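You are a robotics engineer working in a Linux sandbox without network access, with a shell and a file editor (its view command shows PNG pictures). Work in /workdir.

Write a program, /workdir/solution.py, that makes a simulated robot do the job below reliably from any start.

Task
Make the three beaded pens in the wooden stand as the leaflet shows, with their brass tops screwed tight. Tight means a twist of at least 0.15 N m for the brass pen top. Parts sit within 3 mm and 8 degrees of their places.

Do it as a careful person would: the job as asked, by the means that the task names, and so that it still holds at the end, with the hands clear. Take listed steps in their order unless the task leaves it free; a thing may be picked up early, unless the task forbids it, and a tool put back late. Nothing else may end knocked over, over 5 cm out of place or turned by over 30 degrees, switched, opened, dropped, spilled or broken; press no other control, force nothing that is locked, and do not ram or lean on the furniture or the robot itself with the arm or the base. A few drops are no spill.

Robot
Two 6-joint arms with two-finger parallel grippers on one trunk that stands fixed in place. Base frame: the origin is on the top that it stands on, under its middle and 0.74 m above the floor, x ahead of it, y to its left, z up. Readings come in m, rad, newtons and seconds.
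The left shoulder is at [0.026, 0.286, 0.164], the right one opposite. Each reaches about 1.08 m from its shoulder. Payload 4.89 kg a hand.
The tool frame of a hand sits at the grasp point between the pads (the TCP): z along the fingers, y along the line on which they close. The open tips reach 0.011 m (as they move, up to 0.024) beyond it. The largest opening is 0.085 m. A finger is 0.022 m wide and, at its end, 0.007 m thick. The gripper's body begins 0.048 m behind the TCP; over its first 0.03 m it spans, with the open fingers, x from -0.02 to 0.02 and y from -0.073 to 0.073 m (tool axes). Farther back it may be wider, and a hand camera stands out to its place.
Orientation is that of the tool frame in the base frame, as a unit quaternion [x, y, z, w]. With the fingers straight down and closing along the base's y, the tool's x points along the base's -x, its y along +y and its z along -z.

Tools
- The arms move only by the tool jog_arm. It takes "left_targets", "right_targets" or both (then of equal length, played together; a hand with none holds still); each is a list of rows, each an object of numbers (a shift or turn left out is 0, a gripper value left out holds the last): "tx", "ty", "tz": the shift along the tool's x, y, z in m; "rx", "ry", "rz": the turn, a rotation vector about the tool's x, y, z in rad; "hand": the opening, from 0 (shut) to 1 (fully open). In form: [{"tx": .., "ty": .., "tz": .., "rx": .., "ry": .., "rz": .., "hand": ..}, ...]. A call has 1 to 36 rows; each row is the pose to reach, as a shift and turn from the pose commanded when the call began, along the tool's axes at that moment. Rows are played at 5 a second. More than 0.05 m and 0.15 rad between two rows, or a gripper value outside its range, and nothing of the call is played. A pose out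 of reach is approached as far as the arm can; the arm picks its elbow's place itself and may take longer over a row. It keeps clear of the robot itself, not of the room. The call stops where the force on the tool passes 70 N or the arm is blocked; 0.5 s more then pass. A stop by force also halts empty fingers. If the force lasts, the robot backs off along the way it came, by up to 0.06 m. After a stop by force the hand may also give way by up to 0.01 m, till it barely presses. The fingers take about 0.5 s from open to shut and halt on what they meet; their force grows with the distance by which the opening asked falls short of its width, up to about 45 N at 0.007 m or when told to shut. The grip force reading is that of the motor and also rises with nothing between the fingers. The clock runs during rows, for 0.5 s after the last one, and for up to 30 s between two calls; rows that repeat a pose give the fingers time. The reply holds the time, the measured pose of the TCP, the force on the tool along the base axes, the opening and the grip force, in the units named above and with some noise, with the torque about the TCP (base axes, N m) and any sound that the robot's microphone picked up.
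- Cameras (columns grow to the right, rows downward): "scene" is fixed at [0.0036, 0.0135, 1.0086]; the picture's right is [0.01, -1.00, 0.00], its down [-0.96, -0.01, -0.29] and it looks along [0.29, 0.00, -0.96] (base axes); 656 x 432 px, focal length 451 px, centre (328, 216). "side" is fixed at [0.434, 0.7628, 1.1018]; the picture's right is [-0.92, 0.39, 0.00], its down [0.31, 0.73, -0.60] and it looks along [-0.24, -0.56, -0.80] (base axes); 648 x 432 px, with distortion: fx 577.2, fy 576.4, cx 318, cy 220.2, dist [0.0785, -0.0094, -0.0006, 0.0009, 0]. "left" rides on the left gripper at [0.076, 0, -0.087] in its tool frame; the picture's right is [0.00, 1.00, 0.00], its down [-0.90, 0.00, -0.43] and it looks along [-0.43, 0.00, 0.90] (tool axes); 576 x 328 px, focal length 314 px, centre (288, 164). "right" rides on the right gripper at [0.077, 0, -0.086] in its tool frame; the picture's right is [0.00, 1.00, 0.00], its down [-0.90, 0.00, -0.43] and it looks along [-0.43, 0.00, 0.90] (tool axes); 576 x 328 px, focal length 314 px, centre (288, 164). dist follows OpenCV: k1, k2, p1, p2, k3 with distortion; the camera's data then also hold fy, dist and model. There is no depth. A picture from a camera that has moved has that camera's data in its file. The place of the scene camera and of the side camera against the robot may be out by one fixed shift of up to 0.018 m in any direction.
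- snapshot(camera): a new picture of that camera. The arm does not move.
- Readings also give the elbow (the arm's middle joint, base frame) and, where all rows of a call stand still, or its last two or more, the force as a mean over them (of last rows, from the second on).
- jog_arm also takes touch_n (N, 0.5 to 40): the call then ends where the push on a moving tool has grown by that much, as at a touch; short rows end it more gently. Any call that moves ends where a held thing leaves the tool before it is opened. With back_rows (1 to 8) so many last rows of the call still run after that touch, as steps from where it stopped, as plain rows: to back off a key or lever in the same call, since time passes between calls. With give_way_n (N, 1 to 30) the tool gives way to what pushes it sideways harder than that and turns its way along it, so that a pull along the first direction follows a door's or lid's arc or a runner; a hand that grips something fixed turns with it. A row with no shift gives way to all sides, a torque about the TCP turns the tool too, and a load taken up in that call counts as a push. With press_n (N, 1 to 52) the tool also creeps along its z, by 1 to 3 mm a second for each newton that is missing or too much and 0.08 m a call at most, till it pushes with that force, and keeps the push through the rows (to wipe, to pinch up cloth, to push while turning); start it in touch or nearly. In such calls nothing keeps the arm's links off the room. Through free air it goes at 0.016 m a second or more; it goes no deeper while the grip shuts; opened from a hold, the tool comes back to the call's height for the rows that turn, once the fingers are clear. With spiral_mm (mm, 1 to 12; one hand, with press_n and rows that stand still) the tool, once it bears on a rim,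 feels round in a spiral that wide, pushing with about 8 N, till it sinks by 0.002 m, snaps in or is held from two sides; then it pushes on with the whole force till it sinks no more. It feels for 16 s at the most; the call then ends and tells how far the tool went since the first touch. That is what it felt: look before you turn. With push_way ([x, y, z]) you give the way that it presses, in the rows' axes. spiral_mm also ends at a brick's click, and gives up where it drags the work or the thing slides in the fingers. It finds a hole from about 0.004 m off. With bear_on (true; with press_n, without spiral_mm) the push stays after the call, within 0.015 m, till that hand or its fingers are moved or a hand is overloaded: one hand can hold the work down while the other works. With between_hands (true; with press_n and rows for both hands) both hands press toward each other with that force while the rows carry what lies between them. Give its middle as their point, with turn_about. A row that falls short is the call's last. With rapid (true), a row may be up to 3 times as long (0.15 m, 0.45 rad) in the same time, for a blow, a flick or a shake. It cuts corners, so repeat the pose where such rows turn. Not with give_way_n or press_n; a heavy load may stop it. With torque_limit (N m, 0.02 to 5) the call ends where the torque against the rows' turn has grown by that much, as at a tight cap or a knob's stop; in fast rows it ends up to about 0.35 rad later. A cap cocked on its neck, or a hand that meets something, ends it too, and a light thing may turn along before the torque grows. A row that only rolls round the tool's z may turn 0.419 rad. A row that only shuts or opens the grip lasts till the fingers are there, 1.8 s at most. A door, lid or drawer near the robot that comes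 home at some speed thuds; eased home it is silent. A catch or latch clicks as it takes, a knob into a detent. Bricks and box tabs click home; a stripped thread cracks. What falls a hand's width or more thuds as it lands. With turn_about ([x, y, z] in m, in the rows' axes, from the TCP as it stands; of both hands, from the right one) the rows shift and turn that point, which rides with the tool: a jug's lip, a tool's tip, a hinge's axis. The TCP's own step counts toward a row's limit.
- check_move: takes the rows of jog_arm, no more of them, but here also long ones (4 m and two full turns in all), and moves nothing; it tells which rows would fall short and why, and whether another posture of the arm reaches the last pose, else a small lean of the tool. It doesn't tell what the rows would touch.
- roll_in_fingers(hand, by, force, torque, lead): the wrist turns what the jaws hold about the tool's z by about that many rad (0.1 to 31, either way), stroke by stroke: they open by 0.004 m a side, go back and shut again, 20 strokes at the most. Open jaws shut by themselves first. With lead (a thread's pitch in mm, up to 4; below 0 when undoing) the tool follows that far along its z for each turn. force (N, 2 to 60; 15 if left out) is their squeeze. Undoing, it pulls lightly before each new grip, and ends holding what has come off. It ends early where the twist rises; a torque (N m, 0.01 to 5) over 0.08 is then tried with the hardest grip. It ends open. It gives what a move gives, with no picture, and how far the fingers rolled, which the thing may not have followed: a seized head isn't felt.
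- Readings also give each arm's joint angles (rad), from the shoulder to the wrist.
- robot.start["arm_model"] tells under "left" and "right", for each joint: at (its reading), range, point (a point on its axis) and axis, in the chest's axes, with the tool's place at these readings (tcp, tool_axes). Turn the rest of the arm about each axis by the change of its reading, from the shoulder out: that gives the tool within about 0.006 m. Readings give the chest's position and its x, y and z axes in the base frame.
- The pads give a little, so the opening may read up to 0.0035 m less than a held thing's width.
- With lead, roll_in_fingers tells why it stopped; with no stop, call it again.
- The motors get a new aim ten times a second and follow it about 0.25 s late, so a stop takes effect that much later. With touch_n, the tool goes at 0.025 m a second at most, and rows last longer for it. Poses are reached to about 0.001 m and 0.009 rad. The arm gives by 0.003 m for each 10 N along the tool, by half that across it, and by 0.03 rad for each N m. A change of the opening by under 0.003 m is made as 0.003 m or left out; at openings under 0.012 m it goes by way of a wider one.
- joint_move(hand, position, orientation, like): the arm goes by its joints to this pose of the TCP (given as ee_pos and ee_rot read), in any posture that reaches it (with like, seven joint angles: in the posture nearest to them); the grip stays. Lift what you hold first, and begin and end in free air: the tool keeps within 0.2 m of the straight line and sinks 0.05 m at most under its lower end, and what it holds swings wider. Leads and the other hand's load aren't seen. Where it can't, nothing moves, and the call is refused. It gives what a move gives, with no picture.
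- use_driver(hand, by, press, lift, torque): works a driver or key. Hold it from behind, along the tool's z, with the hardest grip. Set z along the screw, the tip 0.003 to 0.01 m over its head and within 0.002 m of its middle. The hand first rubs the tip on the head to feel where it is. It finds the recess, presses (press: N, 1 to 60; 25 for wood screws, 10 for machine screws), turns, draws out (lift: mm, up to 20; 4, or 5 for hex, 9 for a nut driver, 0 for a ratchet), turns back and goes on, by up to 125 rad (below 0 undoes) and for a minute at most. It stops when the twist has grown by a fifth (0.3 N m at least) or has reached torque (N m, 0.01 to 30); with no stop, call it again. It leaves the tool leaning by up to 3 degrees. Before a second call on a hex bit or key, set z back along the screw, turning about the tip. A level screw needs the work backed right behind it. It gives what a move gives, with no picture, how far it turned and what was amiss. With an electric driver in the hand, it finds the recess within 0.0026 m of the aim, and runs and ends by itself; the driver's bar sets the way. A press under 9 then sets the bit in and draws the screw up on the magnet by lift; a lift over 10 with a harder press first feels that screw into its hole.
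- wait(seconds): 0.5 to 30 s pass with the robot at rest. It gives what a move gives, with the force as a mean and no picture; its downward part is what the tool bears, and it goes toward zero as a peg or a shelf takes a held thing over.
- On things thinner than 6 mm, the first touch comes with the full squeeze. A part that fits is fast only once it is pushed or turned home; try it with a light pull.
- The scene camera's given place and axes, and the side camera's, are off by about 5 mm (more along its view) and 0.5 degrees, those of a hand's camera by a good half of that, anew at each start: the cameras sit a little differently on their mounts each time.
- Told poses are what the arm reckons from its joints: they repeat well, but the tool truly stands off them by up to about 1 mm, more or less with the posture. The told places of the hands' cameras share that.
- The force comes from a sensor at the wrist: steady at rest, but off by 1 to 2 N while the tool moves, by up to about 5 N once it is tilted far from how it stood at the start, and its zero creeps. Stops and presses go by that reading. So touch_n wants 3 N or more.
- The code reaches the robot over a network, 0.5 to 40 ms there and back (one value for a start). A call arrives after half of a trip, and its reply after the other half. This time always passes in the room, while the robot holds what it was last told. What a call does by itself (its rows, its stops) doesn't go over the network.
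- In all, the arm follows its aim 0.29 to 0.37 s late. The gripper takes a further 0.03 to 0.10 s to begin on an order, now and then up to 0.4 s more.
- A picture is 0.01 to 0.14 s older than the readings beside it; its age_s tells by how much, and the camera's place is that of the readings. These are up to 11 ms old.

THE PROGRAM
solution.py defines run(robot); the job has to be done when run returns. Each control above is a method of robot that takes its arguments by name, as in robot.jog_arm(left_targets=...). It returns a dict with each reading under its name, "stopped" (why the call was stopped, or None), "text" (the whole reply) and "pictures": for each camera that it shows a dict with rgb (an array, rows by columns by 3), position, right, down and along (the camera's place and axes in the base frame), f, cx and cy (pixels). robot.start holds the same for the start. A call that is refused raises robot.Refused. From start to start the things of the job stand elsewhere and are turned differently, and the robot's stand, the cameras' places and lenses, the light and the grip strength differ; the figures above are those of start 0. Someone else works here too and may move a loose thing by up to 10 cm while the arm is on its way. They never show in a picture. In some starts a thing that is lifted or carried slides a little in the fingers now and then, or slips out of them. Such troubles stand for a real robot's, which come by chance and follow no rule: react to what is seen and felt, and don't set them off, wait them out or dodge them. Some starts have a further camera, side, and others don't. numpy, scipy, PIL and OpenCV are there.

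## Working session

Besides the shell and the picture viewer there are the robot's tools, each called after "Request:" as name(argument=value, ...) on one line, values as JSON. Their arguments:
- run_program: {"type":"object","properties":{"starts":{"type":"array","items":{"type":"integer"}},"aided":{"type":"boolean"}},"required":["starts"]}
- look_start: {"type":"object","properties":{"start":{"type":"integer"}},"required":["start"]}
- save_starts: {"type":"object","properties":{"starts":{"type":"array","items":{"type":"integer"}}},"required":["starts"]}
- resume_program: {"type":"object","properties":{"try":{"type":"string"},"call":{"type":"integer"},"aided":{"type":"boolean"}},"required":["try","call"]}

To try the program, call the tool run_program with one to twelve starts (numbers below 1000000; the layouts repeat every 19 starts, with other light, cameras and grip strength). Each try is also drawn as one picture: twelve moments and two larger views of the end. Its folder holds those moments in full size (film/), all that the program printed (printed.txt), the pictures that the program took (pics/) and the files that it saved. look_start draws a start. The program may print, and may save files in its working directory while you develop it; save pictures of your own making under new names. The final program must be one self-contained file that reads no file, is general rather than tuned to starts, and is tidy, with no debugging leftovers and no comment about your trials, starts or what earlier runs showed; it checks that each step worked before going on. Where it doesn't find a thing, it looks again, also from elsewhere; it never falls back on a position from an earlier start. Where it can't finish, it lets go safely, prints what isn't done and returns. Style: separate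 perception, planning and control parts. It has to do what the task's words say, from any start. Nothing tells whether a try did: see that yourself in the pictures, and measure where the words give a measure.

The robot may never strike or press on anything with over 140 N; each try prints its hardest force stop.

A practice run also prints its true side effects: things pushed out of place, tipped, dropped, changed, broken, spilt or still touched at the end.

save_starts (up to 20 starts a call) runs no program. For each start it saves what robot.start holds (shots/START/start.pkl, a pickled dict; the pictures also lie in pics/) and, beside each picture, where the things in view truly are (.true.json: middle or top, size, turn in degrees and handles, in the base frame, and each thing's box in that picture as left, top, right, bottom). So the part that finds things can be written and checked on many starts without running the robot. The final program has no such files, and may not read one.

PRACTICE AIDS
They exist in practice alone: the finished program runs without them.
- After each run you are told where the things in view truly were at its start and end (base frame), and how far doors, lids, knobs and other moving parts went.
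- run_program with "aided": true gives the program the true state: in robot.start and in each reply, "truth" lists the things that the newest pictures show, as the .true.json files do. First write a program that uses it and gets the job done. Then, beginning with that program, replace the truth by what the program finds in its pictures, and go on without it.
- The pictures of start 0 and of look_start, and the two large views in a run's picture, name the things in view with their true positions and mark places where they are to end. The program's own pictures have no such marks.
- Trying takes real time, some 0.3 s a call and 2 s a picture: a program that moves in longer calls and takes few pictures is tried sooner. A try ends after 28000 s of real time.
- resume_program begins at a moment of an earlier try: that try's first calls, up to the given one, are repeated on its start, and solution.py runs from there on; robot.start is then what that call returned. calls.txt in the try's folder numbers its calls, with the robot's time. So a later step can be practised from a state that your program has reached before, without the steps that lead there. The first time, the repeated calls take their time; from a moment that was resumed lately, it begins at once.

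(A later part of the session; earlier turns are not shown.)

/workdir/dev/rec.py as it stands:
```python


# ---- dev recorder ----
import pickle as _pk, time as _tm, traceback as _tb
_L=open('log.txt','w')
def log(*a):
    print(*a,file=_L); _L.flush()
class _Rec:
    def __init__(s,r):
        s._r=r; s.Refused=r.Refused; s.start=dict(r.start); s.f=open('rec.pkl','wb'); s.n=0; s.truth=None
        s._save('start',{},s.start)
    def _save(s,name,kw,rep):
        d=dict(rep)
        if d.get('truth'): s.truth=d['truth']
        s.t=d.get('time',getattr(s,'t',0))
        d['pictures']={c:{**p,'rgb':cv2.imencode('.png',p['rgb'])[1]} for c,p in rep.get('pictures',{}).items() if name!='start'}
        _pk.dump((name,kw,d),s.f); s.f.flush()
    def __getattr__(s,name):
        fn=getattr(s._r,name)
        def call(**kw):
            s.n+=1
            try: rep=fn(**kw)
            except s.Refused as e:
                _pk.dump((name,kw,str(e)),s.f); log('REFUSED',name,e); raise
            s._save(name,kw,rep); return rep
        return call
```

```bash
cd /workdir; ls; wc -l src/*.py solution.py; cat dev/e13.py; cat dev/build.sh
```

```text
dev
pics
runs
shots
solution.py
src
start0
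tmp
   119 src/a_head.py
   106 src/b_kit.py
   244 src/c_view.py
    54 src/d_lens.py
   218 src/e_survey.py
   266 src/f_close.py
   176 src/g_scene.py
   155 src/p_arm.py
   154 src/q_path.py
   323 src/q_plan.py
   121 src/r_rig.py
   174 src/s_crew.py
   352 src/t_job.py
  2567 solution.py
  5029 total

_full=run
_DROP_STARTS={(.537,.162):['gold pen','pink pen','navy pen','blue round bead','brass top'],(0.6078,0.2949):['gold pen','navy pen','white disc bead','brass top']}
def run(robot):
    p=robot.start['left_ee_pos']
    todo=next((v for k,v in _DROP_STARTS.items() if abs(p[0]-k[0])+abs(p[1]-k[1])<.001),[])
    aim=Fitter.aim
    def dropping(s,hand,index,mouth,seat):
        name=s.rig.held[hand].kind.name
        if name in todo:
            todo.remove(name); share=(.5,.75,.3,.6,.4)[len(todo)]
            at=(1-share)*s.rig.pose(hand).p+share*s.scene.socket(index); at[2]=.23 if 'pen' in name else .12
            s.crew.park(other(hand))
            if s.crew.try_going(hand,[Pose(at+z*UP,attitude(y)) for z in (0,.06) for y in (0,1,-1,2)]):
                log('DROP',name,_mm(at)); s.rig.grip(hand,.03); s.rig.grip(hand,SHUT)
        return aim(s,hand,index,mouth,seat)
    Fitter.aim=dropping
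    _full(robot)
#!/bin/bash
# dev/build.sh [final]
cd /workdir
if [ "$1" = final ]; then cat src/*.py > solution.py; else cat src/*.py dev/rec.py dev/spy.py $1 > solution.py; fi
python3 -c "import solution" && rm -rf __pycache__ log.txt
```

```bash
cd /workdir; dev/build.sh dev/e13.py; wc -l solution.py; ls runs | tail -5
```

```text
2567 solution.py
024_start3
024_start4
024_start5
024_start7
024_start9
```

Request:
run_program(starts=[0,13,6,8,10,11,12,15,20,24,35,22], aided=true)

```text
start 0: the program ran to its end; ended at 1188 s after 704 calls; force stops 0; side effects: none; picture: runs/025_start0/film.png
truly, at the start (base frame, m): wooden pen stand middle [0.209, -0.041, 0.02], turned -100.0 degrees; red round bead middle [0.244, 0.248, 0.016], turned 38.0 degrees; white disc bead middle [0.305, 0.17, 0.018], turned -90.0 degrees; green faceted bead middle [0.255, 0.332, 0.007], turned 65.0 degrees; gold beadable pen middle [0.29, -0.35, 0.075], turned -90.0 degrees; teal faceted bead middle [0.394, 0.318, 0.007], turned -153.0 degrees; blue round bead middle [0.306, 0.017, 0.008], turned -170.0 degrees; orange disc bead middle [0.305, 0.23, 0.018], turned -90.0 degrees; pink beadable pen middle [0.29, -0.23, 0.075], turned -90.0 degrees; yellow disc bead middle [0.195, 0.23, 0.018], turned -90.0 degrees; purple faceted bead middle [0.142, 0.253, 0.007], turned 156.0 degrees; pink round bead middle [0.247, 0.192, 0.016], turned -170.0 degrees; blue beadable pen middle [0.29, -0.29, 0.075], turned -90.0 degrees; brass pen top middle [0.375, -0.28, 0.008], turned 44.0 degrees; brass pen top middle [0.241, -0.243, 0.016], turned -9.0 degrees; brass pen top middle [0.238, -0.333, 0.016], turned 167.0 degrees
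truly, at the end (base frame, m): wooden pen stand middle [0.21, -0.041, 0.02], turned -100.0 degrees; red round bead middle [0.221, 0.023, 0.046], turned 136.0 degrees; white disc bead middle [0.305, 0.17, 0.018], turned -90.0 degrees; green faceted bead middle [0.255, 0.332, 0.007], turned 65.0 degrees; gold beadable pen middle [0.124, 0.129, 0.005], turned -84.0 degrees; teal faceted bead middle [0.394, 0.318, 0.007], turned -153.0 degrees; blue round bead middle [0.306, 0.017, 0.008], turned -170.0 degrees; orange disc bead middle [0.305, 0.23, 0.018], turned -90.0 degrees; pink beadable pen middle [0.208, -0.04, 0.075], turned -179.0 degrees; yellow disc bead middle [0.195, 0.23, 0.018], turned -90.0 degrees; purple faceted bead middle [0.142, 0.253, 0.007], turned 156.0 degrees; pink round bead middle [0.247, 0.192, 0.016], turned -170.0 degrees; blue beadable pen middle [0.199, -0.105, 0.075], turned 55.0 degrees; brass pen top middle [0.375, -0.28, 0.008], turned 44.0 degrees; brass pen top middle [0.241, -0.243, 0.016], turned -9.0 degrees; brass pen top middle [0.238, -0.333, 0.016], turned 167.0 degrees
Gave up: the gold pen was not found.
Not done: place the gold pen of socket 1; place the red round bead of socket 1; place the teal faceted bead of socket 2; place the yellow disc bead of socket 3; place the white disc bead of socket 1; place the blue round bead of socket 2; place the purple faceted bead of socket 3; place the green faceted bead of socket 1; place the orange disc bead of socket 2; place the pink round bead of socket 3; place the brass top of socket 1; place the brass top of socket 2; place the brass top of socket 3; tighten the top of the gold pen; tighten the top of the pink pen; tighten the top of the navy pen; check that the gold pen stands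 straight; check that the pink pen stands straight; check that the navy pen stands straight.

start 13: the program ran to its end; ended at 1226 s after 729 calls; force stops 0; side effects: none; picture: runs/025_start13/film.png
truly, at the start (base frame, m): wooden pen stand middle [0.374, -0.006, 0.02], turned -102.0 degrees; red round bead middle [0.35, 0.28, 0.021], turned -90.0 degrees; white disc bead middle [0.405, 0.22, 0.018], turned -90.0 degrees; green faceted bead middle [0.197, 0.205, 0.007], turned -112.0 degrees; gold beadable pen middle [0.39, -0.3, 0.075], turned -90.0 degrees; teal faceted bead middle [0.279, 0.087, 0.007], turned -89.0 degrees; blue round bead middle [0.246, 0.33, 0.008], turned 163.0 degrees; orange disc bead middle [0.405, 0.28, 0.018], turned -90.0 degrees; pink beadable pen middle [0.39, -0.18, 0.075], turned -90.0 degrees; yellow disc bead middle [0.295, 0.28, 0.018], turned -90.0 degrees; purple faceted bead middle [0.464, 0.215, 0.007], turned 29.0 degrees; pink round bead middle [0.333, 0.337, 0.016], turned 162.0 degrees; blue beadable pen middle [0.39, -0.24, 0.075], turned -90.0 degrees; brass pen top middle [0.357, 0.146, 0.008], turned 151.0 degrees; brass pen top middle [0.349, -0.245, 0.016], turned 98.0 degrees; brass pen top middle [0.298, -0.205, 0.016], turned 39.0 degrees
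truly, at the end (base frame, m): wooden pen stand middle [0.374, -0.006, 0.02], turned -102.0 degrees; red round bead middle [0.388, 0.058, 0.046], turned 30.0 degrees; white disc bead middle [0.405, 0.22, 0.018], turned -90.0 degrees; green faceted bead middle [0.197, 0.205, 0.007], turned -112.0 degrees; gold beadable pen middle [0.306, -0.138, 0.005], turned 101.0 degrees; teal faceted bead middle [0.279, 0.087, 0.007], turned -89.0 degrees; blue round bead middle [0.246, 0.33, 0.008], turned 163.0 degrees; orange disc bead middle [0.405, 0.28, 0.018], turned -90.0 degrees; pink beadable pen middle [0.374, -0.006, 0.075], turned -105.0 degrees; yellow disc bead middle [0.295, 0.28, 0.018], turned -90.0 degrees; purple faceted bead middle [0.464, 0.215, 0.007], turned 29.0 degrees; pink round bead middle [0.333, 0.337, 0.016], turned 162.0 degrees; blue beadable pen middle [0.361, -0.07, 0.075], turned 101.0 degrees; brass pen top middle [0.357, 0.146, 0.008], turned 151.0 degrees; brass pen top middle [0.349, -0.245, 0.016], turned 98.0 degrees; brass pen top middle [0.298, -0.205, 0.016], turned 39.0 degrees
Gave up: no hand can take the gold pen.
Not done: place the gold pen of socket 1; place the red round bead of socket 1; place the teal faceted bead of socket 2; place the yellow disc bead of socket 3; place the white disc bead of socket 1; place the blue round bead of socket 2; place the purple faceted bead of socket 3; place the green faceted bead of socket 1; place the orange disc bead of socket 2; place the pink round bead of socket 3; place the brass top of socket 1; place the brass top of socket 2; place the brass top of socket 3; tighten the top of the gold pen; tighten the top of the pink pen; tighten the top of the navy pen; check that the gold pen stands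 straight; check that the pink pen stands straight; check that the navy pen stands straight.

start 6: the program ran to its end; ended at 929 s after 590 calls; force stops 0; side effects: none; picture: runs/025_start6/film.png
truly, at the start (base frame, m): wooden pen stand middle [0.337, -0.026, 0.02], turned 55.0 degrees; red round bead middle [0.344, 0.288, 0.021], turned 154.0 degrees; white disc bead middle [0.404, 0.172, 0.018], turned -89.0 degrees; green faceted bead middle [0.457, 0.091, 0.007], turned -135.0 degrees; gold beadable pen middle [0.39, -0.35, 0.075], turned -90.0 degrees; teal faceted bead middle [0.256, 0.179, 0.007], turned -133.0 degrees; blue round bead middle [0.212, 0.255, 0.008], turned 124.0 degrees; orange disc bead middle [0.402, 0.232, 0.018], turned -89.0 degrees; pink beadable pen middle [0.39, -0.23, 0.075], turned -90.0 degrees; yellow disc bead middle [0.292, 0.23, 0.018], turned -89.0 degrees; purple faceted bead middle [0.313, 0.362, 0.007], turned 117.0 degrees; pink round bead middle [0.363, 0.197, 0.016], turned -79.0 degrees; blue beadable pen middle [0.39, -0.29, 0.075], turned -90.0 degrees; brass pen top middle [0.371, -0.164, 0.008], turned -145.0 degrees; brass pen top middle [0.358, -0.326, 0.016], turned -74.0 degrees; brass pen top middle [0.326, -0.283, 0.016], turned 152.0 degrees
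truly, at the end (base frame, m): wooden pen stand middle [0.258, -0.167, 0.02], turned 32.0 degrees; red round bead middle [0.202, -0.201, 0.104], turned 72.0 degrees; white disc bead middle [0.202, -0.201, 0.117], turned -97.0 degrees; green faceted bead middle [0.457, 0.091, 0.007], turned -135.0 degrees; gold beadable pen middle [0.202, -0.201, 0.075], turned -66.0 degrees; teal faceted bead middle [0.258, -0.167, 0.103], turned 149.0 degrees; blue round bead middle [0.211, 0.256, 0.008], turned 124.0 degrees; orange disc bead middle [0.291, -0.122, 0.041], turned -68.0 degrees; pink beadable pen middle [0.258, -0.167, 0.075], turned -127.0 degrees; yellow disc bead middle [0.31, -0.133, 0.101], turned 63.0 degrees; purple faceted bead middle [0.313, 0.367, 0.007], turned 118.0 degrees; pink round bead middle [0.168, 0.087, 0.008], turned -67.0 degrees; blue beadable pen middle [0.311, -0.133, 0.075], turned -21.0 degrees; brass pen top middle [0.371, -0.164, 0.008], turned -145.0 degrees; brass pen top middle [0.359, -0.327, 0.016], turned -74.0 degrees; brass pen top middle [0.327, -0.284, 0.016], turned 152.0 degrees
Gave up: the blue round bead was not found.
Not done: place the blue round bead of socket 2; place the purple faceted bead of socket 3; place the green faceted bead of socket 1; place the orange disc bead of socket 2; place the pink round bead of socket 3; place the brass top of socket 1; place the brass top of socket 2; place the brass top of socket 3; tighten the top of the gold pen; tighten the top of the pink pen; tighten the top of the navy pen; check that the gold pen stands straight; check that the pink pen stands straight; check that the navy pen stands straight.

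start 8: the program ran to its end; ended at 1283 s after 761 calls; force stops 0; side effects: none; picture: runs/025_start8/film.png
truly, at the start (base frame, m): wooden pen stand middle [0.303, -0.009, 0.02], turned -90.0 degrees; red round bead middle [0.29, 0.19, 0.016], turned 25.0 degrees; white disc bead middle [0.355, 0.17, 0.018], turned -90.0 degrees; green faceted bead middle [0.39, 0.06, 0.007], turned -13.0 degrees; gold beadable pen middle [0.34, -0.35, 0.075], turned -90.0 degrees; teal faceted bead middle [0.176, 0.23, 0.007], turned -174.0 degrees; blue round bead middle [0.409, 0.335, 0.008], turned 124.0 degrees; orange disc bead middle [0.355, 0.23, 0.018], turned -90.0 degrees; pink beadable pen middle [0.34, -0.23, 0.075], turned -90.0 degrees; yellow disc bead middle [0.245, 0.23, 0.018], turned -90.0 degrees; purple faceted bead middle [0.408, 0.225, 0.007], turned 28.0 degrees; pink round bead middle [0.29, 0.282, 0.016], turned 146.0 degrees; blue beadable pen middle [0.34, -0.29, 0.075], turned -90.0 degrees; brass pen top middle [0.177, 0.079, 0.008], turned -129.0 degrees; brass pen top middle [0.289, -0.292, 0.016], turned 29.0 degrees; brass pen top middle [0.295, -0.251, 0.016], turned 164.0 degrees
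truly, at the end (base frame, m): wooden pen stand middle [0.302, -0.008, 0.02], turned -90.0 degrees; red round bead middle [0.004, 0.309, 0.009], turned 48.0 degrees; white disc bead middle [0.302, 0.057, 0.101], turned -119.0 degrees; green faceted bead middle [0.302, 0.056, 0.113], turned -103.0 degrees; gold beadable pen middle [0.302, 0.057, 0.075], turned -62.0 degrees; teal faceted bead middle [0.301, -0.008, 0.103], turned 21.0 degrees; blue round bead middle [0.301, -0.008, 0.118], turned 56.0 degrees; orange disc bead middle [0.301, -0.008, 0.131], turned 144.0 degrees; pink beadable pen middle [0.301, -0.009, 0.075], turned 169.0 degrees; yellow disc bead middle [0.302, -0.073, 0.101], turned -159.0 degrees; purple faceted bead middle [0.302, -0.073, 0.113], turned 21.0 degrees; pink round bead middle [0.302, -0.074, 0.128], turned 66.0 degrees; blue beadable pen middle [0.302, -0.074, 0.075], turned -106.0 degrees; brass pen top middle [0.302, -0.074, 0.145], turned -168.0 degrees; brass pen top middle [0.302, 0.057, 0.145], turned 25.0 degrees; brass pen top middle [0.301, -0.008, 0.145], turned 114.0 degrees

start 10: the program ran to its end; ended at 1212 s after 735 calls; force stops 0; side effects: none; picture: runs/025_start10/film.png
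truly, at the start (base frame, m): wooden pen stand middle [0.312, 0.009, 0.02], turned -103.0 degrees; red round bead middle [0.354, 0.272, 0.021], turned -89.0 degrees; white disc bead middle [0.41, 0.213, 0.018], turned -89.0 degrees; green faceted bead middle [0.247, 0.279, 0.007], turned 149.0 degrees; gold beadable pen middle [0.39, -0.3, 0.075], turned -90.0 degrees; teal faceted bead middle [0.448, 0.203, 0.007], turned 109.0 degrees; blue round bead middle [0.298, 0.372, 0.008], turned -174.0 degrees; orange disc bead middle [0.408, 0.273, 0.018], turned -89.0 degrees; pink beadable pen middle [0.39, -0.18, 0.075], turned -90.0 degrees; yellow disc bead middle [0.299, 0.271, 0.018], turned -89.0 degrees; purple faceted bead middle [0.232, 0.234, 0.007], turned 156.0 degrees; pink round bead middle [0.363, 0.231, 0.016], turned -103.0 degrees; blue beadable pen middle [0.39, -0.24, 0.075], turned -90.0 degrees; brass pen top middle [0.232, -0.226, 0.008], turned -64.0 degrees; brass pen top middle [0.339, -0.208, 0.016], turned 48.0 degrees; brass pen top middle [0.356, -0.28, 0.016], turned 128.0 degrees
truly, at the end (base frame, m): wooden pen stand middle [0.31, 0.009, 0.02], turned -103.0 degrees; red round bead middle [0.326, 0.073, 0.104], turned -153.0 degrees; white disc bead middle [0.325, 0.073, 0.117], turned -91.0 degrees; green faceted bead middle [0.326, 0.073, 0.129], turned 124.0 degrees; gold beadable pen middle [0.325, 0.073, 0.075], turned -76.0 degrees; teal faceted bead middle [0.31, 0.009, 0.103], turned -30.0 degrees; blue round bead middle [0.31, 0.01, 0.118], turned 100.0 degrees; orange disc bead middle [0.31, 0.009, 0.131], turned 151.0 degrees; pink beadable pen middle [0.31, 0.009, 0.075], turned -164.0 degrees; yellow disc bead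 middle [0.295, -0.054, 0.101], turned 144.0 degrees; purple faceted bead middle [0.295, -0.054, 0.113], turned 105.0 degrees; pink round bead middle [0.295, -0.054, 0.128], turned 173.0 degrees; blue beadable pen middle [0.295, -0.054, 0.075], turned 166.0 degrees; brass pen top middle [0.295, -0.054, 0.145], turned -120.0 degrees; brass pen top middle [0.325, 0.073, 0.145], turned 65.0 degrees; brass pen top middle [0.31, 0.009, 0.145], turned 107.0 degrees

start 11: the program ran to its end; ended at 627 s after 406 calls; force stops 0; side effects: none; picture: runs/025_start11/film.png
truly, at the start (base frame, m): wooden pen stand middle [0.342, -0.093, 0.02], turned 90.0 degrees; red round bead middle [0.343, 0.19, 0.016], turned 87.0 degrees; white disc bead middle [0.405, 0.12, 0.018], turned -90.0 degrees; green faceted bead middle [0.273, 0.308, 0.007], turned 168.0 degrees; gold beadable pen middle [0.39, -0.4, 0.075], turned -90.0 degrees; teal faceted bead middle [0.493, 0.274, 0.007], turned 53.0 degrees; blue round bead middle [0.298, 0.239, 0.021], turned -128.0 degrees; orange disc bead middle [0.405, 0.18, 0.018], turned -90.0 degrees; pink beadable pen middle [0.39, -0.28, 0.075], turned -90.0 degrees; yellow disc bead middle [0.295, 0.18, 0.018], turned -90.0 degrees; purple faceted bead middle [0.275, 0.055, 0.007], turned 108.0 degrees; pink round bead middle [0.353, 0.147, 0.016], turned -96.0 degrees; blue beadable pen middle [0.39, -0.34, 0.075], turned -90.0 degrees; brass pen top middle [0.232, -0.375, 0.008], turned 85.0 degrees; brass pen top middle [0.307, -0.284, 0.022], turned 65.0 degrees; brass pen top middle [0.335, -0.34, 0.016], turned 13.0 degrees
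truly, at the end (base frame, m): wooden pen stand middle [0.347, -0.246, 0.02], turned 91.0 degrees; red round bead middle [0.347, -0.315, 0.104], turned 59.0 degrees; white disc bead middle [0.347, -0.315, 0.117], turned -104.0 degrees; green faceted bead middle [0.273, 0.308, 0.007], turned 168.0 degrees; gold beadable pen middle [0.348, -0.313, 0.075], turned -38.0 degrees; teal faceted bead middle [0.348, -0.25, 0.103], turned 57.0 degrees; blue round bead middle [0.117, 0.356, 0.009], turned 176.0 degrees; orange disc bead middle [0.333, -0.115, 0.011], turned -112.0 degrees; pink beadable pen middle [0.347, -0.248, 0.075], turned -80.0 degrees; yellow disc bead middle [0.35, -0.183, 0.101], turned -137.0 degrees; purple faceted bead middle [0.223, 0.093, 0.01], turned 57.0 degrees; pink round bead middle [0.493, 0.067, 0.009], turned 36.0 degrees; blue beadable pen middle [0.348, -0.183, 0.075], turned -24.0 degrees; brass pen top middle [0.232, -0.375, 0.008], turned 85.0 degrees; brass pen top middle [0.312, -0.392, 0.022], turned 64.0 degrees; brass pen top middle [0.339, -0.442, 0.016], turned 13.0 degrees
Gave up: the blue round bead was not found.
Not done: place the blue round bead of socket 2; place the purple faceted bead of socket 3; place the green faceted bead of socket 1; place the orange disc bead of socket 2; place the pink round bead of socket 3; place the brass top of socket 1; place the brass top of socket 2; place the brass top of socket 3; tighten the top of the gold pen; tighten the top of the pink pen; tighten the top of the navy pen; check that the gold pen stands straight; check that the pink pen stands straight; check that the navy pen stands straight.

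start 12: the program ran to its end; ended at 1275 s after 770 calls; force stops 0; side effects: none; picture: runs/025_start12/film.png
truly, at the start (base frame, m): wooden pen stand middle [0.25, -0.139, 0.02], turned 149.0 degrees; red round bead middle [0.23, 0.193, 0.016], turned -70.0 degrees; white disc bead middle [0.305, 0.12, 0.018], turned -90.0 degrees; green faceted bead middle [0.371, 0.013, 0.007], turned 67.0 degrees; gold beadable pen middle [0.29, -0.4, 0.075], turned -90.0 degrees; teal faceted bead middle [0.11, 0.25, 0.007], turned 5.0 degrees; blue round bead middle [0.314, 0.327, 0.008], turned -82.0 degrees; orange disc bead middle [0.305, 0.18, 0.018], turned -90.0 degrees; pink beadable pen middle [0.29, -0.28, 0.075], turned -90.0 degrees; yellow disc bead middle [0.195, 0.18, 0.018], turned -90.0 degrees; purple faceted bead middle [0.152, 0.192, 0.007], turned 36.0 degrees; pink round bead middle [0.25, 0.12, 0.021], turned -90.0 degrees; blue beadable pen middle [0.29, -0.34, 0.075], turned -90.0 degrees; brass pen top middle [0.221, -0.01, 0.008], turned 154.0 degrees; brass pen top middle [0.228, -0.389, 0.016], turned -144.0 degrees; brass pen top middle [0.239, -0.309, 0.016], turned -61.0 degrees
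truly, at the end (base frame, m): wooden pen stand middle [0.252, -0.138, 0.02], turned 150.0 degrees; red round bead middle [0.309, -0.171, 0.104], turned -146.0 degrees; white disc bead middle [0.309, -0.171, 0.117], turned -111.0 degrees; green faceted bead middle [0.309, -0.171, 0.129], turned 10.0 degrees; gold beadable pen middle [0.309, -0.17, 0.075], turned -74.0 degrees; teal faceted bead middle [0.253, -0.138, 0.103], turned 163.0 degrees; blue round bead middle [0.253, -0.138, 0.118], turned 155.0 degrees; orange disc bead middle [0.253, -0.137, 0.131], turned -160.0 degrees; pink beadable pen middle [0.252, -0.137, 0.075], turned -77.0 degrees; yellow disc bead middle [0.196, -0.105, 0.101], turned -110.0 degrees; purple faceted bead middle [0.196, -0.105, 0.113], turned -1.0 degrees; pink round bead middle [0.196, -0.105, 0.128], turned -145.0 degrees; blue beadable pen middle [0.196, -0.105, 0.075], turned -1.0 degrees; brass pen top middle [0.196, -0.105, 0.145], turned 117.0 degrees; brass pen top middle [0.252, -0.137, 0.145], turned -174.0 degrees; brass pen top middle [0.309, -0.171, 0.145], turned -83.0 degrees

start 15: the program ran to its end; ended at 1284 s after 775 calls; force stops 0; side effects: none; picture: runs/025_start15/film.png
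truly, at the start (base frame, m): wooden pen stand middle [0.295, -0.071, 0.02], turned -73.0 degrees; red round bead middle [0.326, 0.219, 0.016], turned 17.0 degrees; white disc bead middle [0.355, 0.12, 0.018], turned -90.0 degrees; green faceted bead middle [0.174, 0.169, 0.007], turned -81.0 degrees; gold beadable pen middle [0.34, -0.4, 0.075], turned -90.0 degrees; teal faceted bead middle [0.273, 0.324, 0.007], turned -122.0 degrees; blue round bead middle [0.414, 0.021, 0.008], turned -175.0 degrees; orange disc bead middle [0.355, 0.18, 0.018], turned -90.0 degrees; pink beadable pen middle [0.34, -0.28, 0.075], turned -90.0 degrees; yellow disc bead middle [0.245, 0.18, 0.018], turned -90.0 degrees; purple faceted bead middle [0.372, 0.312, 0.007], turned 106.0 degrees; pink round bead middle [0.3, 0.12, 0.021], turned -90.0 degrees; blue beadable pen middle [0.34, -0.34, 0.075], turned -90.0 degrees; brass pen top middle [0.201, 0.0, 0.008], turned -22.0 degrees; brass pen top middle [0.281, -0.312, 0.016], turned 90.0 degrees; brass pen top middle [0.274, -0.382, 0.016], turned -9.0 degrees
truly, at the end (base frame, m): wooden pen stand middle [0.295, -0.07, 0.02], turned -74.0 degrees; red round bead middle [0.277, -0.008, 0.104], turned -112.0 degrees; white disc bead middle [0.277, -0.008, 0.117], turned -144.0 degrees; green faceted bead middle [0.277, -0.007, 0.129], turned -144.0 degrees; gold beadable pen middle [0.277, -0.007, 0.075], turned -100.0 degrees; teal faceted bead middle [0.295, -0.071, 0.103], turned 169.0 degrees; blue round bead middle [0.295, -0.071, 0.118], turned 121.0 degrees; orange disc bead middle [0.295, -0.07, 0.131], turned 163.0 degrees; pink beadable pen middle [0.294, -0.07, 0.075], turned -117.0 degrees; yellow disc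 bead middle [0.313, -0.133, 0.101], turned -153.0 degrees; purple faceted bead middle [0.313, -0.133, 0.113], turned 18.0 degrees; pink round bead middle [0.313, -0.133, 0.128], turned -129.0 degrees; blue beadable pen middle [0.313, -0.133, 0.075], turned -102.0 degrees; brass pen top middle [0.313, -0.133, 0.145], turned -78.0 degrees; brass pen top middle [0.294, -0.07, 0.145], turned 72.0 degrees; brass pen top middle [0.277, -0.007, 0.145], turned -65.0 degrees

start 20: the program ran to its end; ended at 1238 s after 702 calls; force stops 0; side effects: none; picture: runs/025_start20/film.png
truly, at the start (base frame, m): wooden pen stand middle [0.283, -0.008, 0.02], turned -4.0 degrees; red round bead middle [0.335, 0.352, 0.016], turned 142.0 degrees; white disc bead middle [0.405, 0.27, 0.018], turned -90.0 degrees; green faceted bead middle [0.458, 0.201, 0.007], turned -158.0 degrees; gold beadable pen middle [0.39, -0.25, 0.075], turned -90.0 degrees; teal faceted bead middle [0.212, 0.25, 0.007], turned 17.0 degrees; blue round bead middle [0.465, 0.238, 0.008], turned -167.0 degrees; orange disc bead middle [0.405, 0.33, 0.018], turned -90.0 degrees; pink beadable pen middle [0.39, -0.13, 0.075], turned -90.0 degrees; yellow disc bead middle [0.295, 0.33, 0.018], turned -90.0 degrees; purple faceted bead middle [0.198, 0.372, 0.007], turned -19.0 degrees; pink round bead middle [0.384, 0.384, 0.016], turned 18.0 degrees; blue beadable pen middle [0.39, -0.19, 0.075], turned -90.0 degrees; brass pen top middle [0.252, 0.157, 0.008], turned 107.0 degrees; brass pen top middle [0.351, -0.19, 0.016], turned 110.0 degrees; brass pen top middle [0.305, -0.25, 0.021], turned 90.0 degrees
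truly, at the end (base frame, m): wooden pen stand middle [0.283, -0.006, 0.02], turned -5.0 degrees; red round bead middle [0.219, -0.001, 0.104], turned 132.0 degrees; white disc bead middle [0.219, -0.001, 0.117], turned 179.0 degrees; green faceted bead middle [0.219, -0.001, 0.129], turned 160.0 degrees; gold beadable pen middle [0.219, -0.001, 0.075], turned -51.0 degrees; teal faceted bead middle [0.284, -0.007, 0.103], turned 1.0 degrees; blue round bead middle [0.284, -0.007, 0.118], turned 115.0 degrees; orange disc bead middle [0.284, -0.007, 0.131], turned -149.0 degrees; pink beadable pen middle [0.283, -0.006, 0.075], turned -76.0 degrees; yellow disc bead middle [0.349, -0.012, 0.101], turned -141.0 degrees; purple faceted bead middle [0.349, -0.012, 0.113], turned -68.0 degrees; pink round bead middle [0.349, -0.012, 0.128], turned -65.0 degrees; blue beadable pen middle [0.348, -0.011, 0.075], turned -18.0 degrees; brass pen top middle [0.283, -0.007, 0.145], turned 62.0 degrees; brass pen top middle [0.219, -0.001, 0.145], turned 142.0 degrees; brass pen top middle [0.348, -0.012, 0.145], turned 110.0 degrees

start 24: the program ran to its end; ended at 1380 s after 777 calls; force stops 0; side effects: none; picture: runs/025_start24/film.png
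truly, at the start (base frame, m): wooden pen stand middle [0.243, -0.03, 0.02], turned -38.0 degrees; red round bead middle [0.268, 0.305, 0.016], turned 94.0 degrees; white disc bead middle [0.305, 0.22, 0.018], turned -90.0 degrees; green faceted bead middle [0.211, 0.407, 0.007], turned -171.0 degrees; gold beadable pen middle [0.29, -0.3, 0.075], turned -90.0 degrees; teal faceted bead middle [0.348, 0.389, 0.007], turned -169.0 degrees; blue round bead middle [0.29, 0.414, 0.008], turned -27.0 degrees; orange disc bead middle [0.305, 0.28, 0.018], turned -90.0 degrees; pink beadable pen middle [0.29, -0.18, 0.075], turned -90.0 degrees; yellow disc bead middle [0.195, 0.28, 0.018], turned -90.0 degrees; purple faceted bead middle [0.136, 0.152, 0.007], turned 173.0 degrees; pink round bead middle [0.211, 0.233, 0.017], turned -66.0 degrees; blue beadable pen middle [0.29, -0.24, 0.075], turned -90.0 degrees; brass pen top middle [0.148, -0.234, 0.008], turned 166.0 degrees; brass pen top middle [0.239, -0.276, 0.016], turned -32.0 degrees; brass pen top middle [0.205, -0.3, 0.021], turned 90.0 degrees
truly, at the end (base frame, m): wooden pen stand middle [0.243, -0.029, 0.02], turned -38.0 degrees; red round bead middle [0.192, 0.012, 0.104], turned 76.0 degrees; white disc bead middle [0.192, 0.012, 0.117], turned 145.0 degrees; green faceted bead middle [0.192, 0.011, 0.129], turned 135.0 degrees; gold beadable pen middle [0.192, 0.012, 0.075], turned -68.0 degrees; teal faceted bead middle [0.243, -0.029, 0.103], turned 74.0 degrees; blue round bead middle [0.243, -0.028, 0.118], turned -25.0 degrees; orange disc bead middle [0.243, -0.029, 0.131], turned -164.0 degrees; pink beadable pen middle [0.243, -0.028, 0.075], turned -93.0 degrees; yellow disc bead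 middle [0.293, -0.068, 0.101], turned -155.0 degrees; purple faceted bead middle [0.294, -0.068, 0.113], turned 139.0 degrees; pink round bead middle [0.294, -0.068, 0.128], turned -143.0 degrees; blue beadable pen middle [0.294, -0.069, 0.075], turned -70.0 degrees; brass pen top middle [0.294, -0.069, 0.145], turned 152.0 degrees; brass pen top middle [0.243, -0.028, 0.145], turned -37.0 degrees; brass pen top middle [0.192, 0.012, 0.145], turned 84.0 degrees

start 35: the program ran to its end; ended at 813 s after 509 calls; force stops 0; side effects: none; picture: runs/025_start35/film.png
truly, at the start (base frame, m): wooden pen stand middle [0.195, -0.032, 0.02], turned -19.0 degrees; red round bead middle [0.2, 0.28, 0.021], turned -90.0 degrees; white disc bead middle [0.255, 0.22, 0.018], turned -90.0 degrees; green faceted bead middle [0.095, 0.27, 0.007], turned -4.0 degrees; gold beadable pen middle [0.24, -0.3, 0.075], turned -90.0 degrees; teal faceted bead middle [0.113, 0.087, 0.007], turned 168.0 degrees; blue round bead middle [0.074, 0.17, 0.008], turned 45.0 degrees; orange disc bead middle [0.255, 0.28, 0.018], turned -90.0 degrees; pink beadable pen middle [0.24, -0.18, 0.075], turned -90.0 degrees; yellow disc bead middle [0.145, 0.28, 0.018], turned -90.0 degrees; purple faceted bead middle [0.339, 0.306, 0.007], turned -143.0 degrees; pink round bead middle [0.215, 0.225, 0.016], turned 51.0 degrees; blue beadable pen middle [0.24, -0.24, 0.075], turned -90.0 degrees; brass pen top middle [0.055, -0.232, 0.008], turned 50.0 degrees; brass pen top middle [0.229, -0.27, 0.016], turned 122.0 degrees; brass pen top middle [0.163, -0.189, 0.017], turned 110.0 degrees
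truly, at the end (base frame, m): 
Gave up: the green faceted bead was not found.
Not done: place the green faceted bead of socket 1; place the orange disc bead of socket 2; place the pink round bead of socket 3; place the brass top of socket 1; place the brass top of socket 2; place the brass top of socket 3; tighten the top of the gold pen; tighten the top of the pink pen; tighten the top of the navy pen; check that the gold pen stands straight; check that the pink pen stands straight; check that the navy pen stands straight.

start 22: the program ran to its end; ended at 1263 s after 755 calls; force stops 0; side effects: none; picture: runs/025_start22/film.png
truly, at the start (base frame, m): wooden pen stand middle [0.249, 0.01, 0.02], turned -106.0 degrees; red round bead middle [0.3, 0.28, 0.021], turned -90.0 degrees; white disc bead middle [0.355, 0.22, 0.018], turned -90.0 degrees; green faceted bead middle [0.315, 0.421, 0.007], turned 120.0 degrees; gold beadable pen middle [0.34, -0.3, 0.075], turned -90.0 degrees; teal faceted bead middle [0.353, 0.041, 0.007], turned -95.0 degrees; blue round bead middle [0.406, 0.115, 0.008], turned -11.0 degrees; orange disc bead middle [0.355, 0.28, 0.018], turned -90.0 degrees; pink beadable pen middle [0.34, -0.18, 0.075], turned -90.0 degrees; yellow disc bead middle [0.245, 0.28, 0.018], turned -90.0 degrees; purple faceted bead middle [0.167, 0.329, 0.007], turned -42.0 degrees; pink round bead middle [0.3, 0.22, 0.021], turned -90.0 degrees; blue beadable pen middle [0.34, -0.24, 0.075], turned -90.0 degrees; brass pen top middle [0.243, -0.138, 0.008], turned -13.0 degrees; brass pen top middle [0.311, -0.181, 0.016], turned 41.0 degrees; brass pen top middle [0.317, -0.272, 0.016], turned -61.0 degrees
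truly, at the end (base frame, m): wooden pen stand middle [0.247, 0.01, 0.02], turned -106.0 degrees; red round bead middle [0.266, 0.073, 0.104], turned -173.0 degrees; white disc bead middle [0.266, 0.073, 0.117], turned -159.0 degrees; green faceted bead middle [0.266, 0.073, 0.129], turned 61.0 degrees; gold beadable pen middle [0.266, 0.073, 0.075], turned -75.0 degrees; teal faceted bead middle [0.247, 0.011, 0.103], turned -158.0 degrees; blue round bead middle [0.247, 0.011, 0.118], turned -168.0 degrees; orange disc bead middle [0.248, 0.011, 0.131], turned 144.0 degrees; pink beadable pen middle [0.247, 0.011, 0.075], turned 172.0 degrees; yellow disc bead middle [0.229, -0.053, 0.101], turned -140.0 degrees; purple faceted bead middle [0.229, -0.052, 0.113], turned -112.0 degrees; pink round bead middle [0.229, -0.052, 0.128], turned -125.0 degrees; blue beadable pen middle [0.229, -0.052, 0.075], turned -38.0 degrees; brass pen top middle [0.247, 0.011, 0.145], turned -120.0 degrees; brass pen top middle [0.266, 0.073, 0.145], turned 35.0 degrees; brass pen top middle [0.229, -0.052, 0.145], turned -41.0 degrees
```

```bash
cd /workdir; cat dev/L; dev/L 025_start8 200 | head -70
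```

```text
#!/bin/bash
# dev/L run-dir-prefix : log without traceback frames
grep -v '^    \|^  File\|^Traceback' /workdir/runs/$1/log.txt | cut -c1-${2:-210}
  #24 t28 fit_stand [302.9 -9.3 0.0] tilt 0.0 sup 0.79 hits 220 d[-1.1 -1.3 0.0]
  #24 t28 take_in 6 views; gold pen [340.0 -348.0], red round bead [290.0 190.0], white disc bead [354.0 172.0], green faceted bead [390.0 60.0], brass top [290.0 -292.0], brass top [296.0 -252.0], br
  #24 t28 reaches gold pen 124 right cost 0.0
  #31 t67 study_standing_pen gold pen [341.8 -350.2 52.0] tilt 0.0 sup 0.99 hits 32 ERR[1.8 -0.2 0.5] ttilt 0
  #31 t67 reaches gold pen 124 right cost 0.1
  #34 t70 shift_of [-1.1 0.6 0.0] ERR[0.7 0.4 0.5] ttilt 0
  #36 t76 feel_along right went 72.1 of 72.3 z 101.2 off [-0.5 -0.1] F [0.3, -1.0, 0.8] 
  #38 t78 as_gripped [0.6 -0.0 49.3] size_err[0.0 0.0 0.0] ERR[0.6 0.5 0.5] ttilt 0
  #39 t80 take right opening 9.9
  #45 t89 study_held was [0.6 -0.0 49.3] now [1.4 -0.0 50.2] tilt 178.7 sup 0.99 hits 16 ERR[0.5 0.5 -0.8] ttilt 0
  #45 t89 fit_stand [304.0 -8.7 0.0] tilt 0.0 sup 0.57 hits 230 d[1.1 0.6 0.0]
  #48 t97 feel_along right went 38.2 of 38.5 z 101.1 off [0.3 -0.1] F [0.6, -0.4, 1.8] 
  #51 t100 study_last gold pen n1 [303.4 56.3 52.0] tilt 0.2 sup 0.91 hits 15 ERR[0.5 -0.7 0.5] ttilt 0
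  #51 t100 add DONE gold pen cpu 28
  #51 t100 reaches pink pen 158 right cost 0.0
  #58 t112 study_standing_pen pink pen [340.8 -230.5 52.0] tilt 0.0 sup 0.92 hits 30 ERR[0.8 -0.5 0.5] ttilt 0
  #58 t112 reaches pink pen 158 right cost 0.1
  #61 t114 shift_of [-0.2 -0.1 0.0] ERR[0.5 -0.7 0.5] ttilt 0
  #63 t120 feel_along right went 71.9 of 72.2 z 101.4 off [-0.5 1.3] F [0.0, -0.9, 0.7] 
  #65 t122 as_gripped [0.4 -0.0 49.4] size_err[0.0 0.0 0.0] ERR[0.6 -1.1 0.5] ttilt 1
  #66 t124 take right opening 9.9
  #72 t131 study_held was [0.4 -0.0 49.4] now [0.5 -0.1 49.7] tilt 180.0 sup 0.98 hits 16 ERR[1.0 0.0 -0.5] ttilt 0
  #72 t131 fit_stand [302.9 -8.9 0.0] tilt 0.0 sup 0.54 hits 249 d[-1.1 -0.3 0.0]
  #75 t139 feel_along right went 37.4 of 38.5 z 101.3 off [-0.2 -0.1] F [0.3, -0.4, 2.7] 
  #78 t142 study_last pink pen n1 [303.0 -8.9 52.0] tilt 0.2 sup 0.95 hits 15 ERR[0.0 0.1 0.5] ttilt 0
  #78 t142 add DONE pink pen cpu 30
  #78 t142 reaches navy pen 184 right cost 0.0
  #85 t152 study_standing_pen navy pen [340.2 -290.4 52.0] tilt 0.1 sup 0.89 hits 28 ERR[0.3 -0.4 0.5] ttilt 0
  #85 t152 reaches navy pen 184 right cost 0.0
  #88 t155 shift_of [0.0 -0.1 -0.0] ERR[0.3 -0.4 0.5] ttilt 0
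  #90 t161 feel_along right went 72.2 of 72.3 z 101.0 off [0.6 0.4] F [0.6, -0.5, 1.0] 
  #92 t162 as_gripped [-0.4 -0.0 49.1] size_err[0.0 0.0 0.0] ERR[0.4 -0.7 0.5] ttilt 0
  #93 t165 take right opening 9.9
  #99 t172 study_held was [-0.4 -0.0 49.1] now [-0.5 -0.1 49.2] tilt 180.0 sup 0.90 hits 14 ERR[-0.0 -0.1 0.3] ttilt 0
  #99 t172 fit_stand [303.3 -8.7 0.0] tilt 0.0 sup 0.58 hits 185 d[0.4 0.3 0.0]
  #102 t180 feel_along right went 37.2 of 38.5 z 101.0 off [-0.5 0.0] F [0.4, -1.2, 3.6] 
  #105 t184 study_last navy pen n1 [303.3 -73.5 52.0] tilt 0.3 sup 0.93 hits 15 ERR[0.4 0.4 0.5] ttilt 0
  #105 t184 add DONE navy pen cpu 32
  #105 t184 reaches red round bead 772 left cost 0.2
  #114 t200 study_part red round bead n2 [289.9 190.0 16.5] tilt 1.4 sup 0.85 hits 95 ERR[-0.1 -0.0 0.5] ttilt 0
  #114 t200 reaches red round bead 674 left cost 0.2
  #117 t205 shift_of [0.2 -0.2 0.0] ERR[0.1 -0.3 0.0] ttilt 0
  #119 t209 feel_along left went 34.1 of 34.0 z 33.8 off [-0.2 0.1] F [-1.0, 0.1, 0.3] 
  #121 t210 as_gripped [0.1 0.0 17.8] size_err[1.1 0.1 -1.5] ERR[0.1 -0.3 0.0] ttilt 0
  #122 t212 take left opening 18.0
  #128 t219 study_held was [0.1 0.0 17.8] now [0.8 -0.1 17.8] tilt 177.9 sup 0.61 hits 23 ERR[-0.4 0.2 -0.3] ttilt 1
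  #128 t219 fit_stand [302.7 -8.8 0.0] tilt 0.0 sup 0.64 hits 220 d[-0.6 -0.1 0.0]
  #128 t219 study_last gold pen n2 [302.5 56.2 52.0] tilt 0.2 sup 0.90 hits 29 ERR[-0.4 -0.7 0.5] ttilt 0
  #128 t219 study_rod tip [302.7 56.4 143.0] ERR[-0.4 -0.7 0.5] ttilt 0
  #131 t228 feel_along left went 51.0 of 52.5 z 121.8 off [0.3 0.8] F [-1.0, 0.1, 0.8] stopped in row 22 
  #134 t231 study_last red round bead n1 [303.2 56.0 104.0] tilt 0.0 sup 0.91 hits 25 ERR[0.2 -0.0 0.0] ttilt 0
  #134 t231 add DONE red round bead cpu 38
  #134 t231 reaches teal faceted bead 407 right cost 0.4
  #143 t249 study_part teal faceted bead n2 [176.5 230.0 7.1] tilt 2.1 sup 0.75 hits 105 ERR[0.5 -0.0 0.1] ttilt 0
  #143 t249 reaches teal faceted bead 437 right cost 0.3
  #146 t253 shift_of [-0.0 -0.1 0.0] ERR[0.5 -0.1 0.0] ttilt 0
  #148 t257 feel_along right went 33.7 of 34.0 z 26.6 off [0.2 -0.7] F [-0.2, -0.2, 0.5] 
  #150 t258 as_gripped [-0.2 -0.2 19.5] size_err[1.0 0.2 -1.4] ERR[0.5 0.6 0.0] ttilt 0
  #151 t260 take right opening 20.1
  #161 t278 study_held was [-0.2 -0.2 19.5] now [-0.4 0.0 19.5] tilt 179.7 sup 0.81 hits 50 ERR[0.1 -0.5 0.0] ttilt 0
  #161 t278 fit_stand [303.9 -8.7 0.0] tilt 0.0 sup 0.61 hits 244 d[1.2 0.0 0.0]
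  #161 t278 study_last pink pen n2 [303.6 -8.6 52.0] tilt 0.4 sup 0.86 hits 27 ERR[0.4 0.5 0.5] ttilt 0
  #161 t278 study_rod tip [303.0 -8.5 143.0] ERR[0.4 0.5 0.5] ttilt 0
  #164 t286 feel_along right went 50.7 of 52.5 z 122.8 off [0.1 -0.5] F [0.8, -0.5, 0.9] stopped in row 22 
  #167 t290 study_last teal faceted bead n1 [303.7 -8.0 103.1] tilt 0.0 sup 0.90 hits 33 ERR[0.7 -0.0 0.1] ttilt 0
  #167 t290 add DONE teal faceted bead cpu 43
  #167 t290 reaches yellow disc bead 769 left cost 0.4
  #176 t305 study_part yellow disc bead n2 [244.9 230.1 18.8] tilt 0.3 sup 0.92 hits 133 ERR[-0.1 0.1 0.8] ttilt 0
  #176 t305 reaches yellow disc bead 767 left cost 0.3
  #179 t309 shift_of [-0.1 -0.5 0.0] ERR[-0.2 -0.5 0.0] ttilt 0
```

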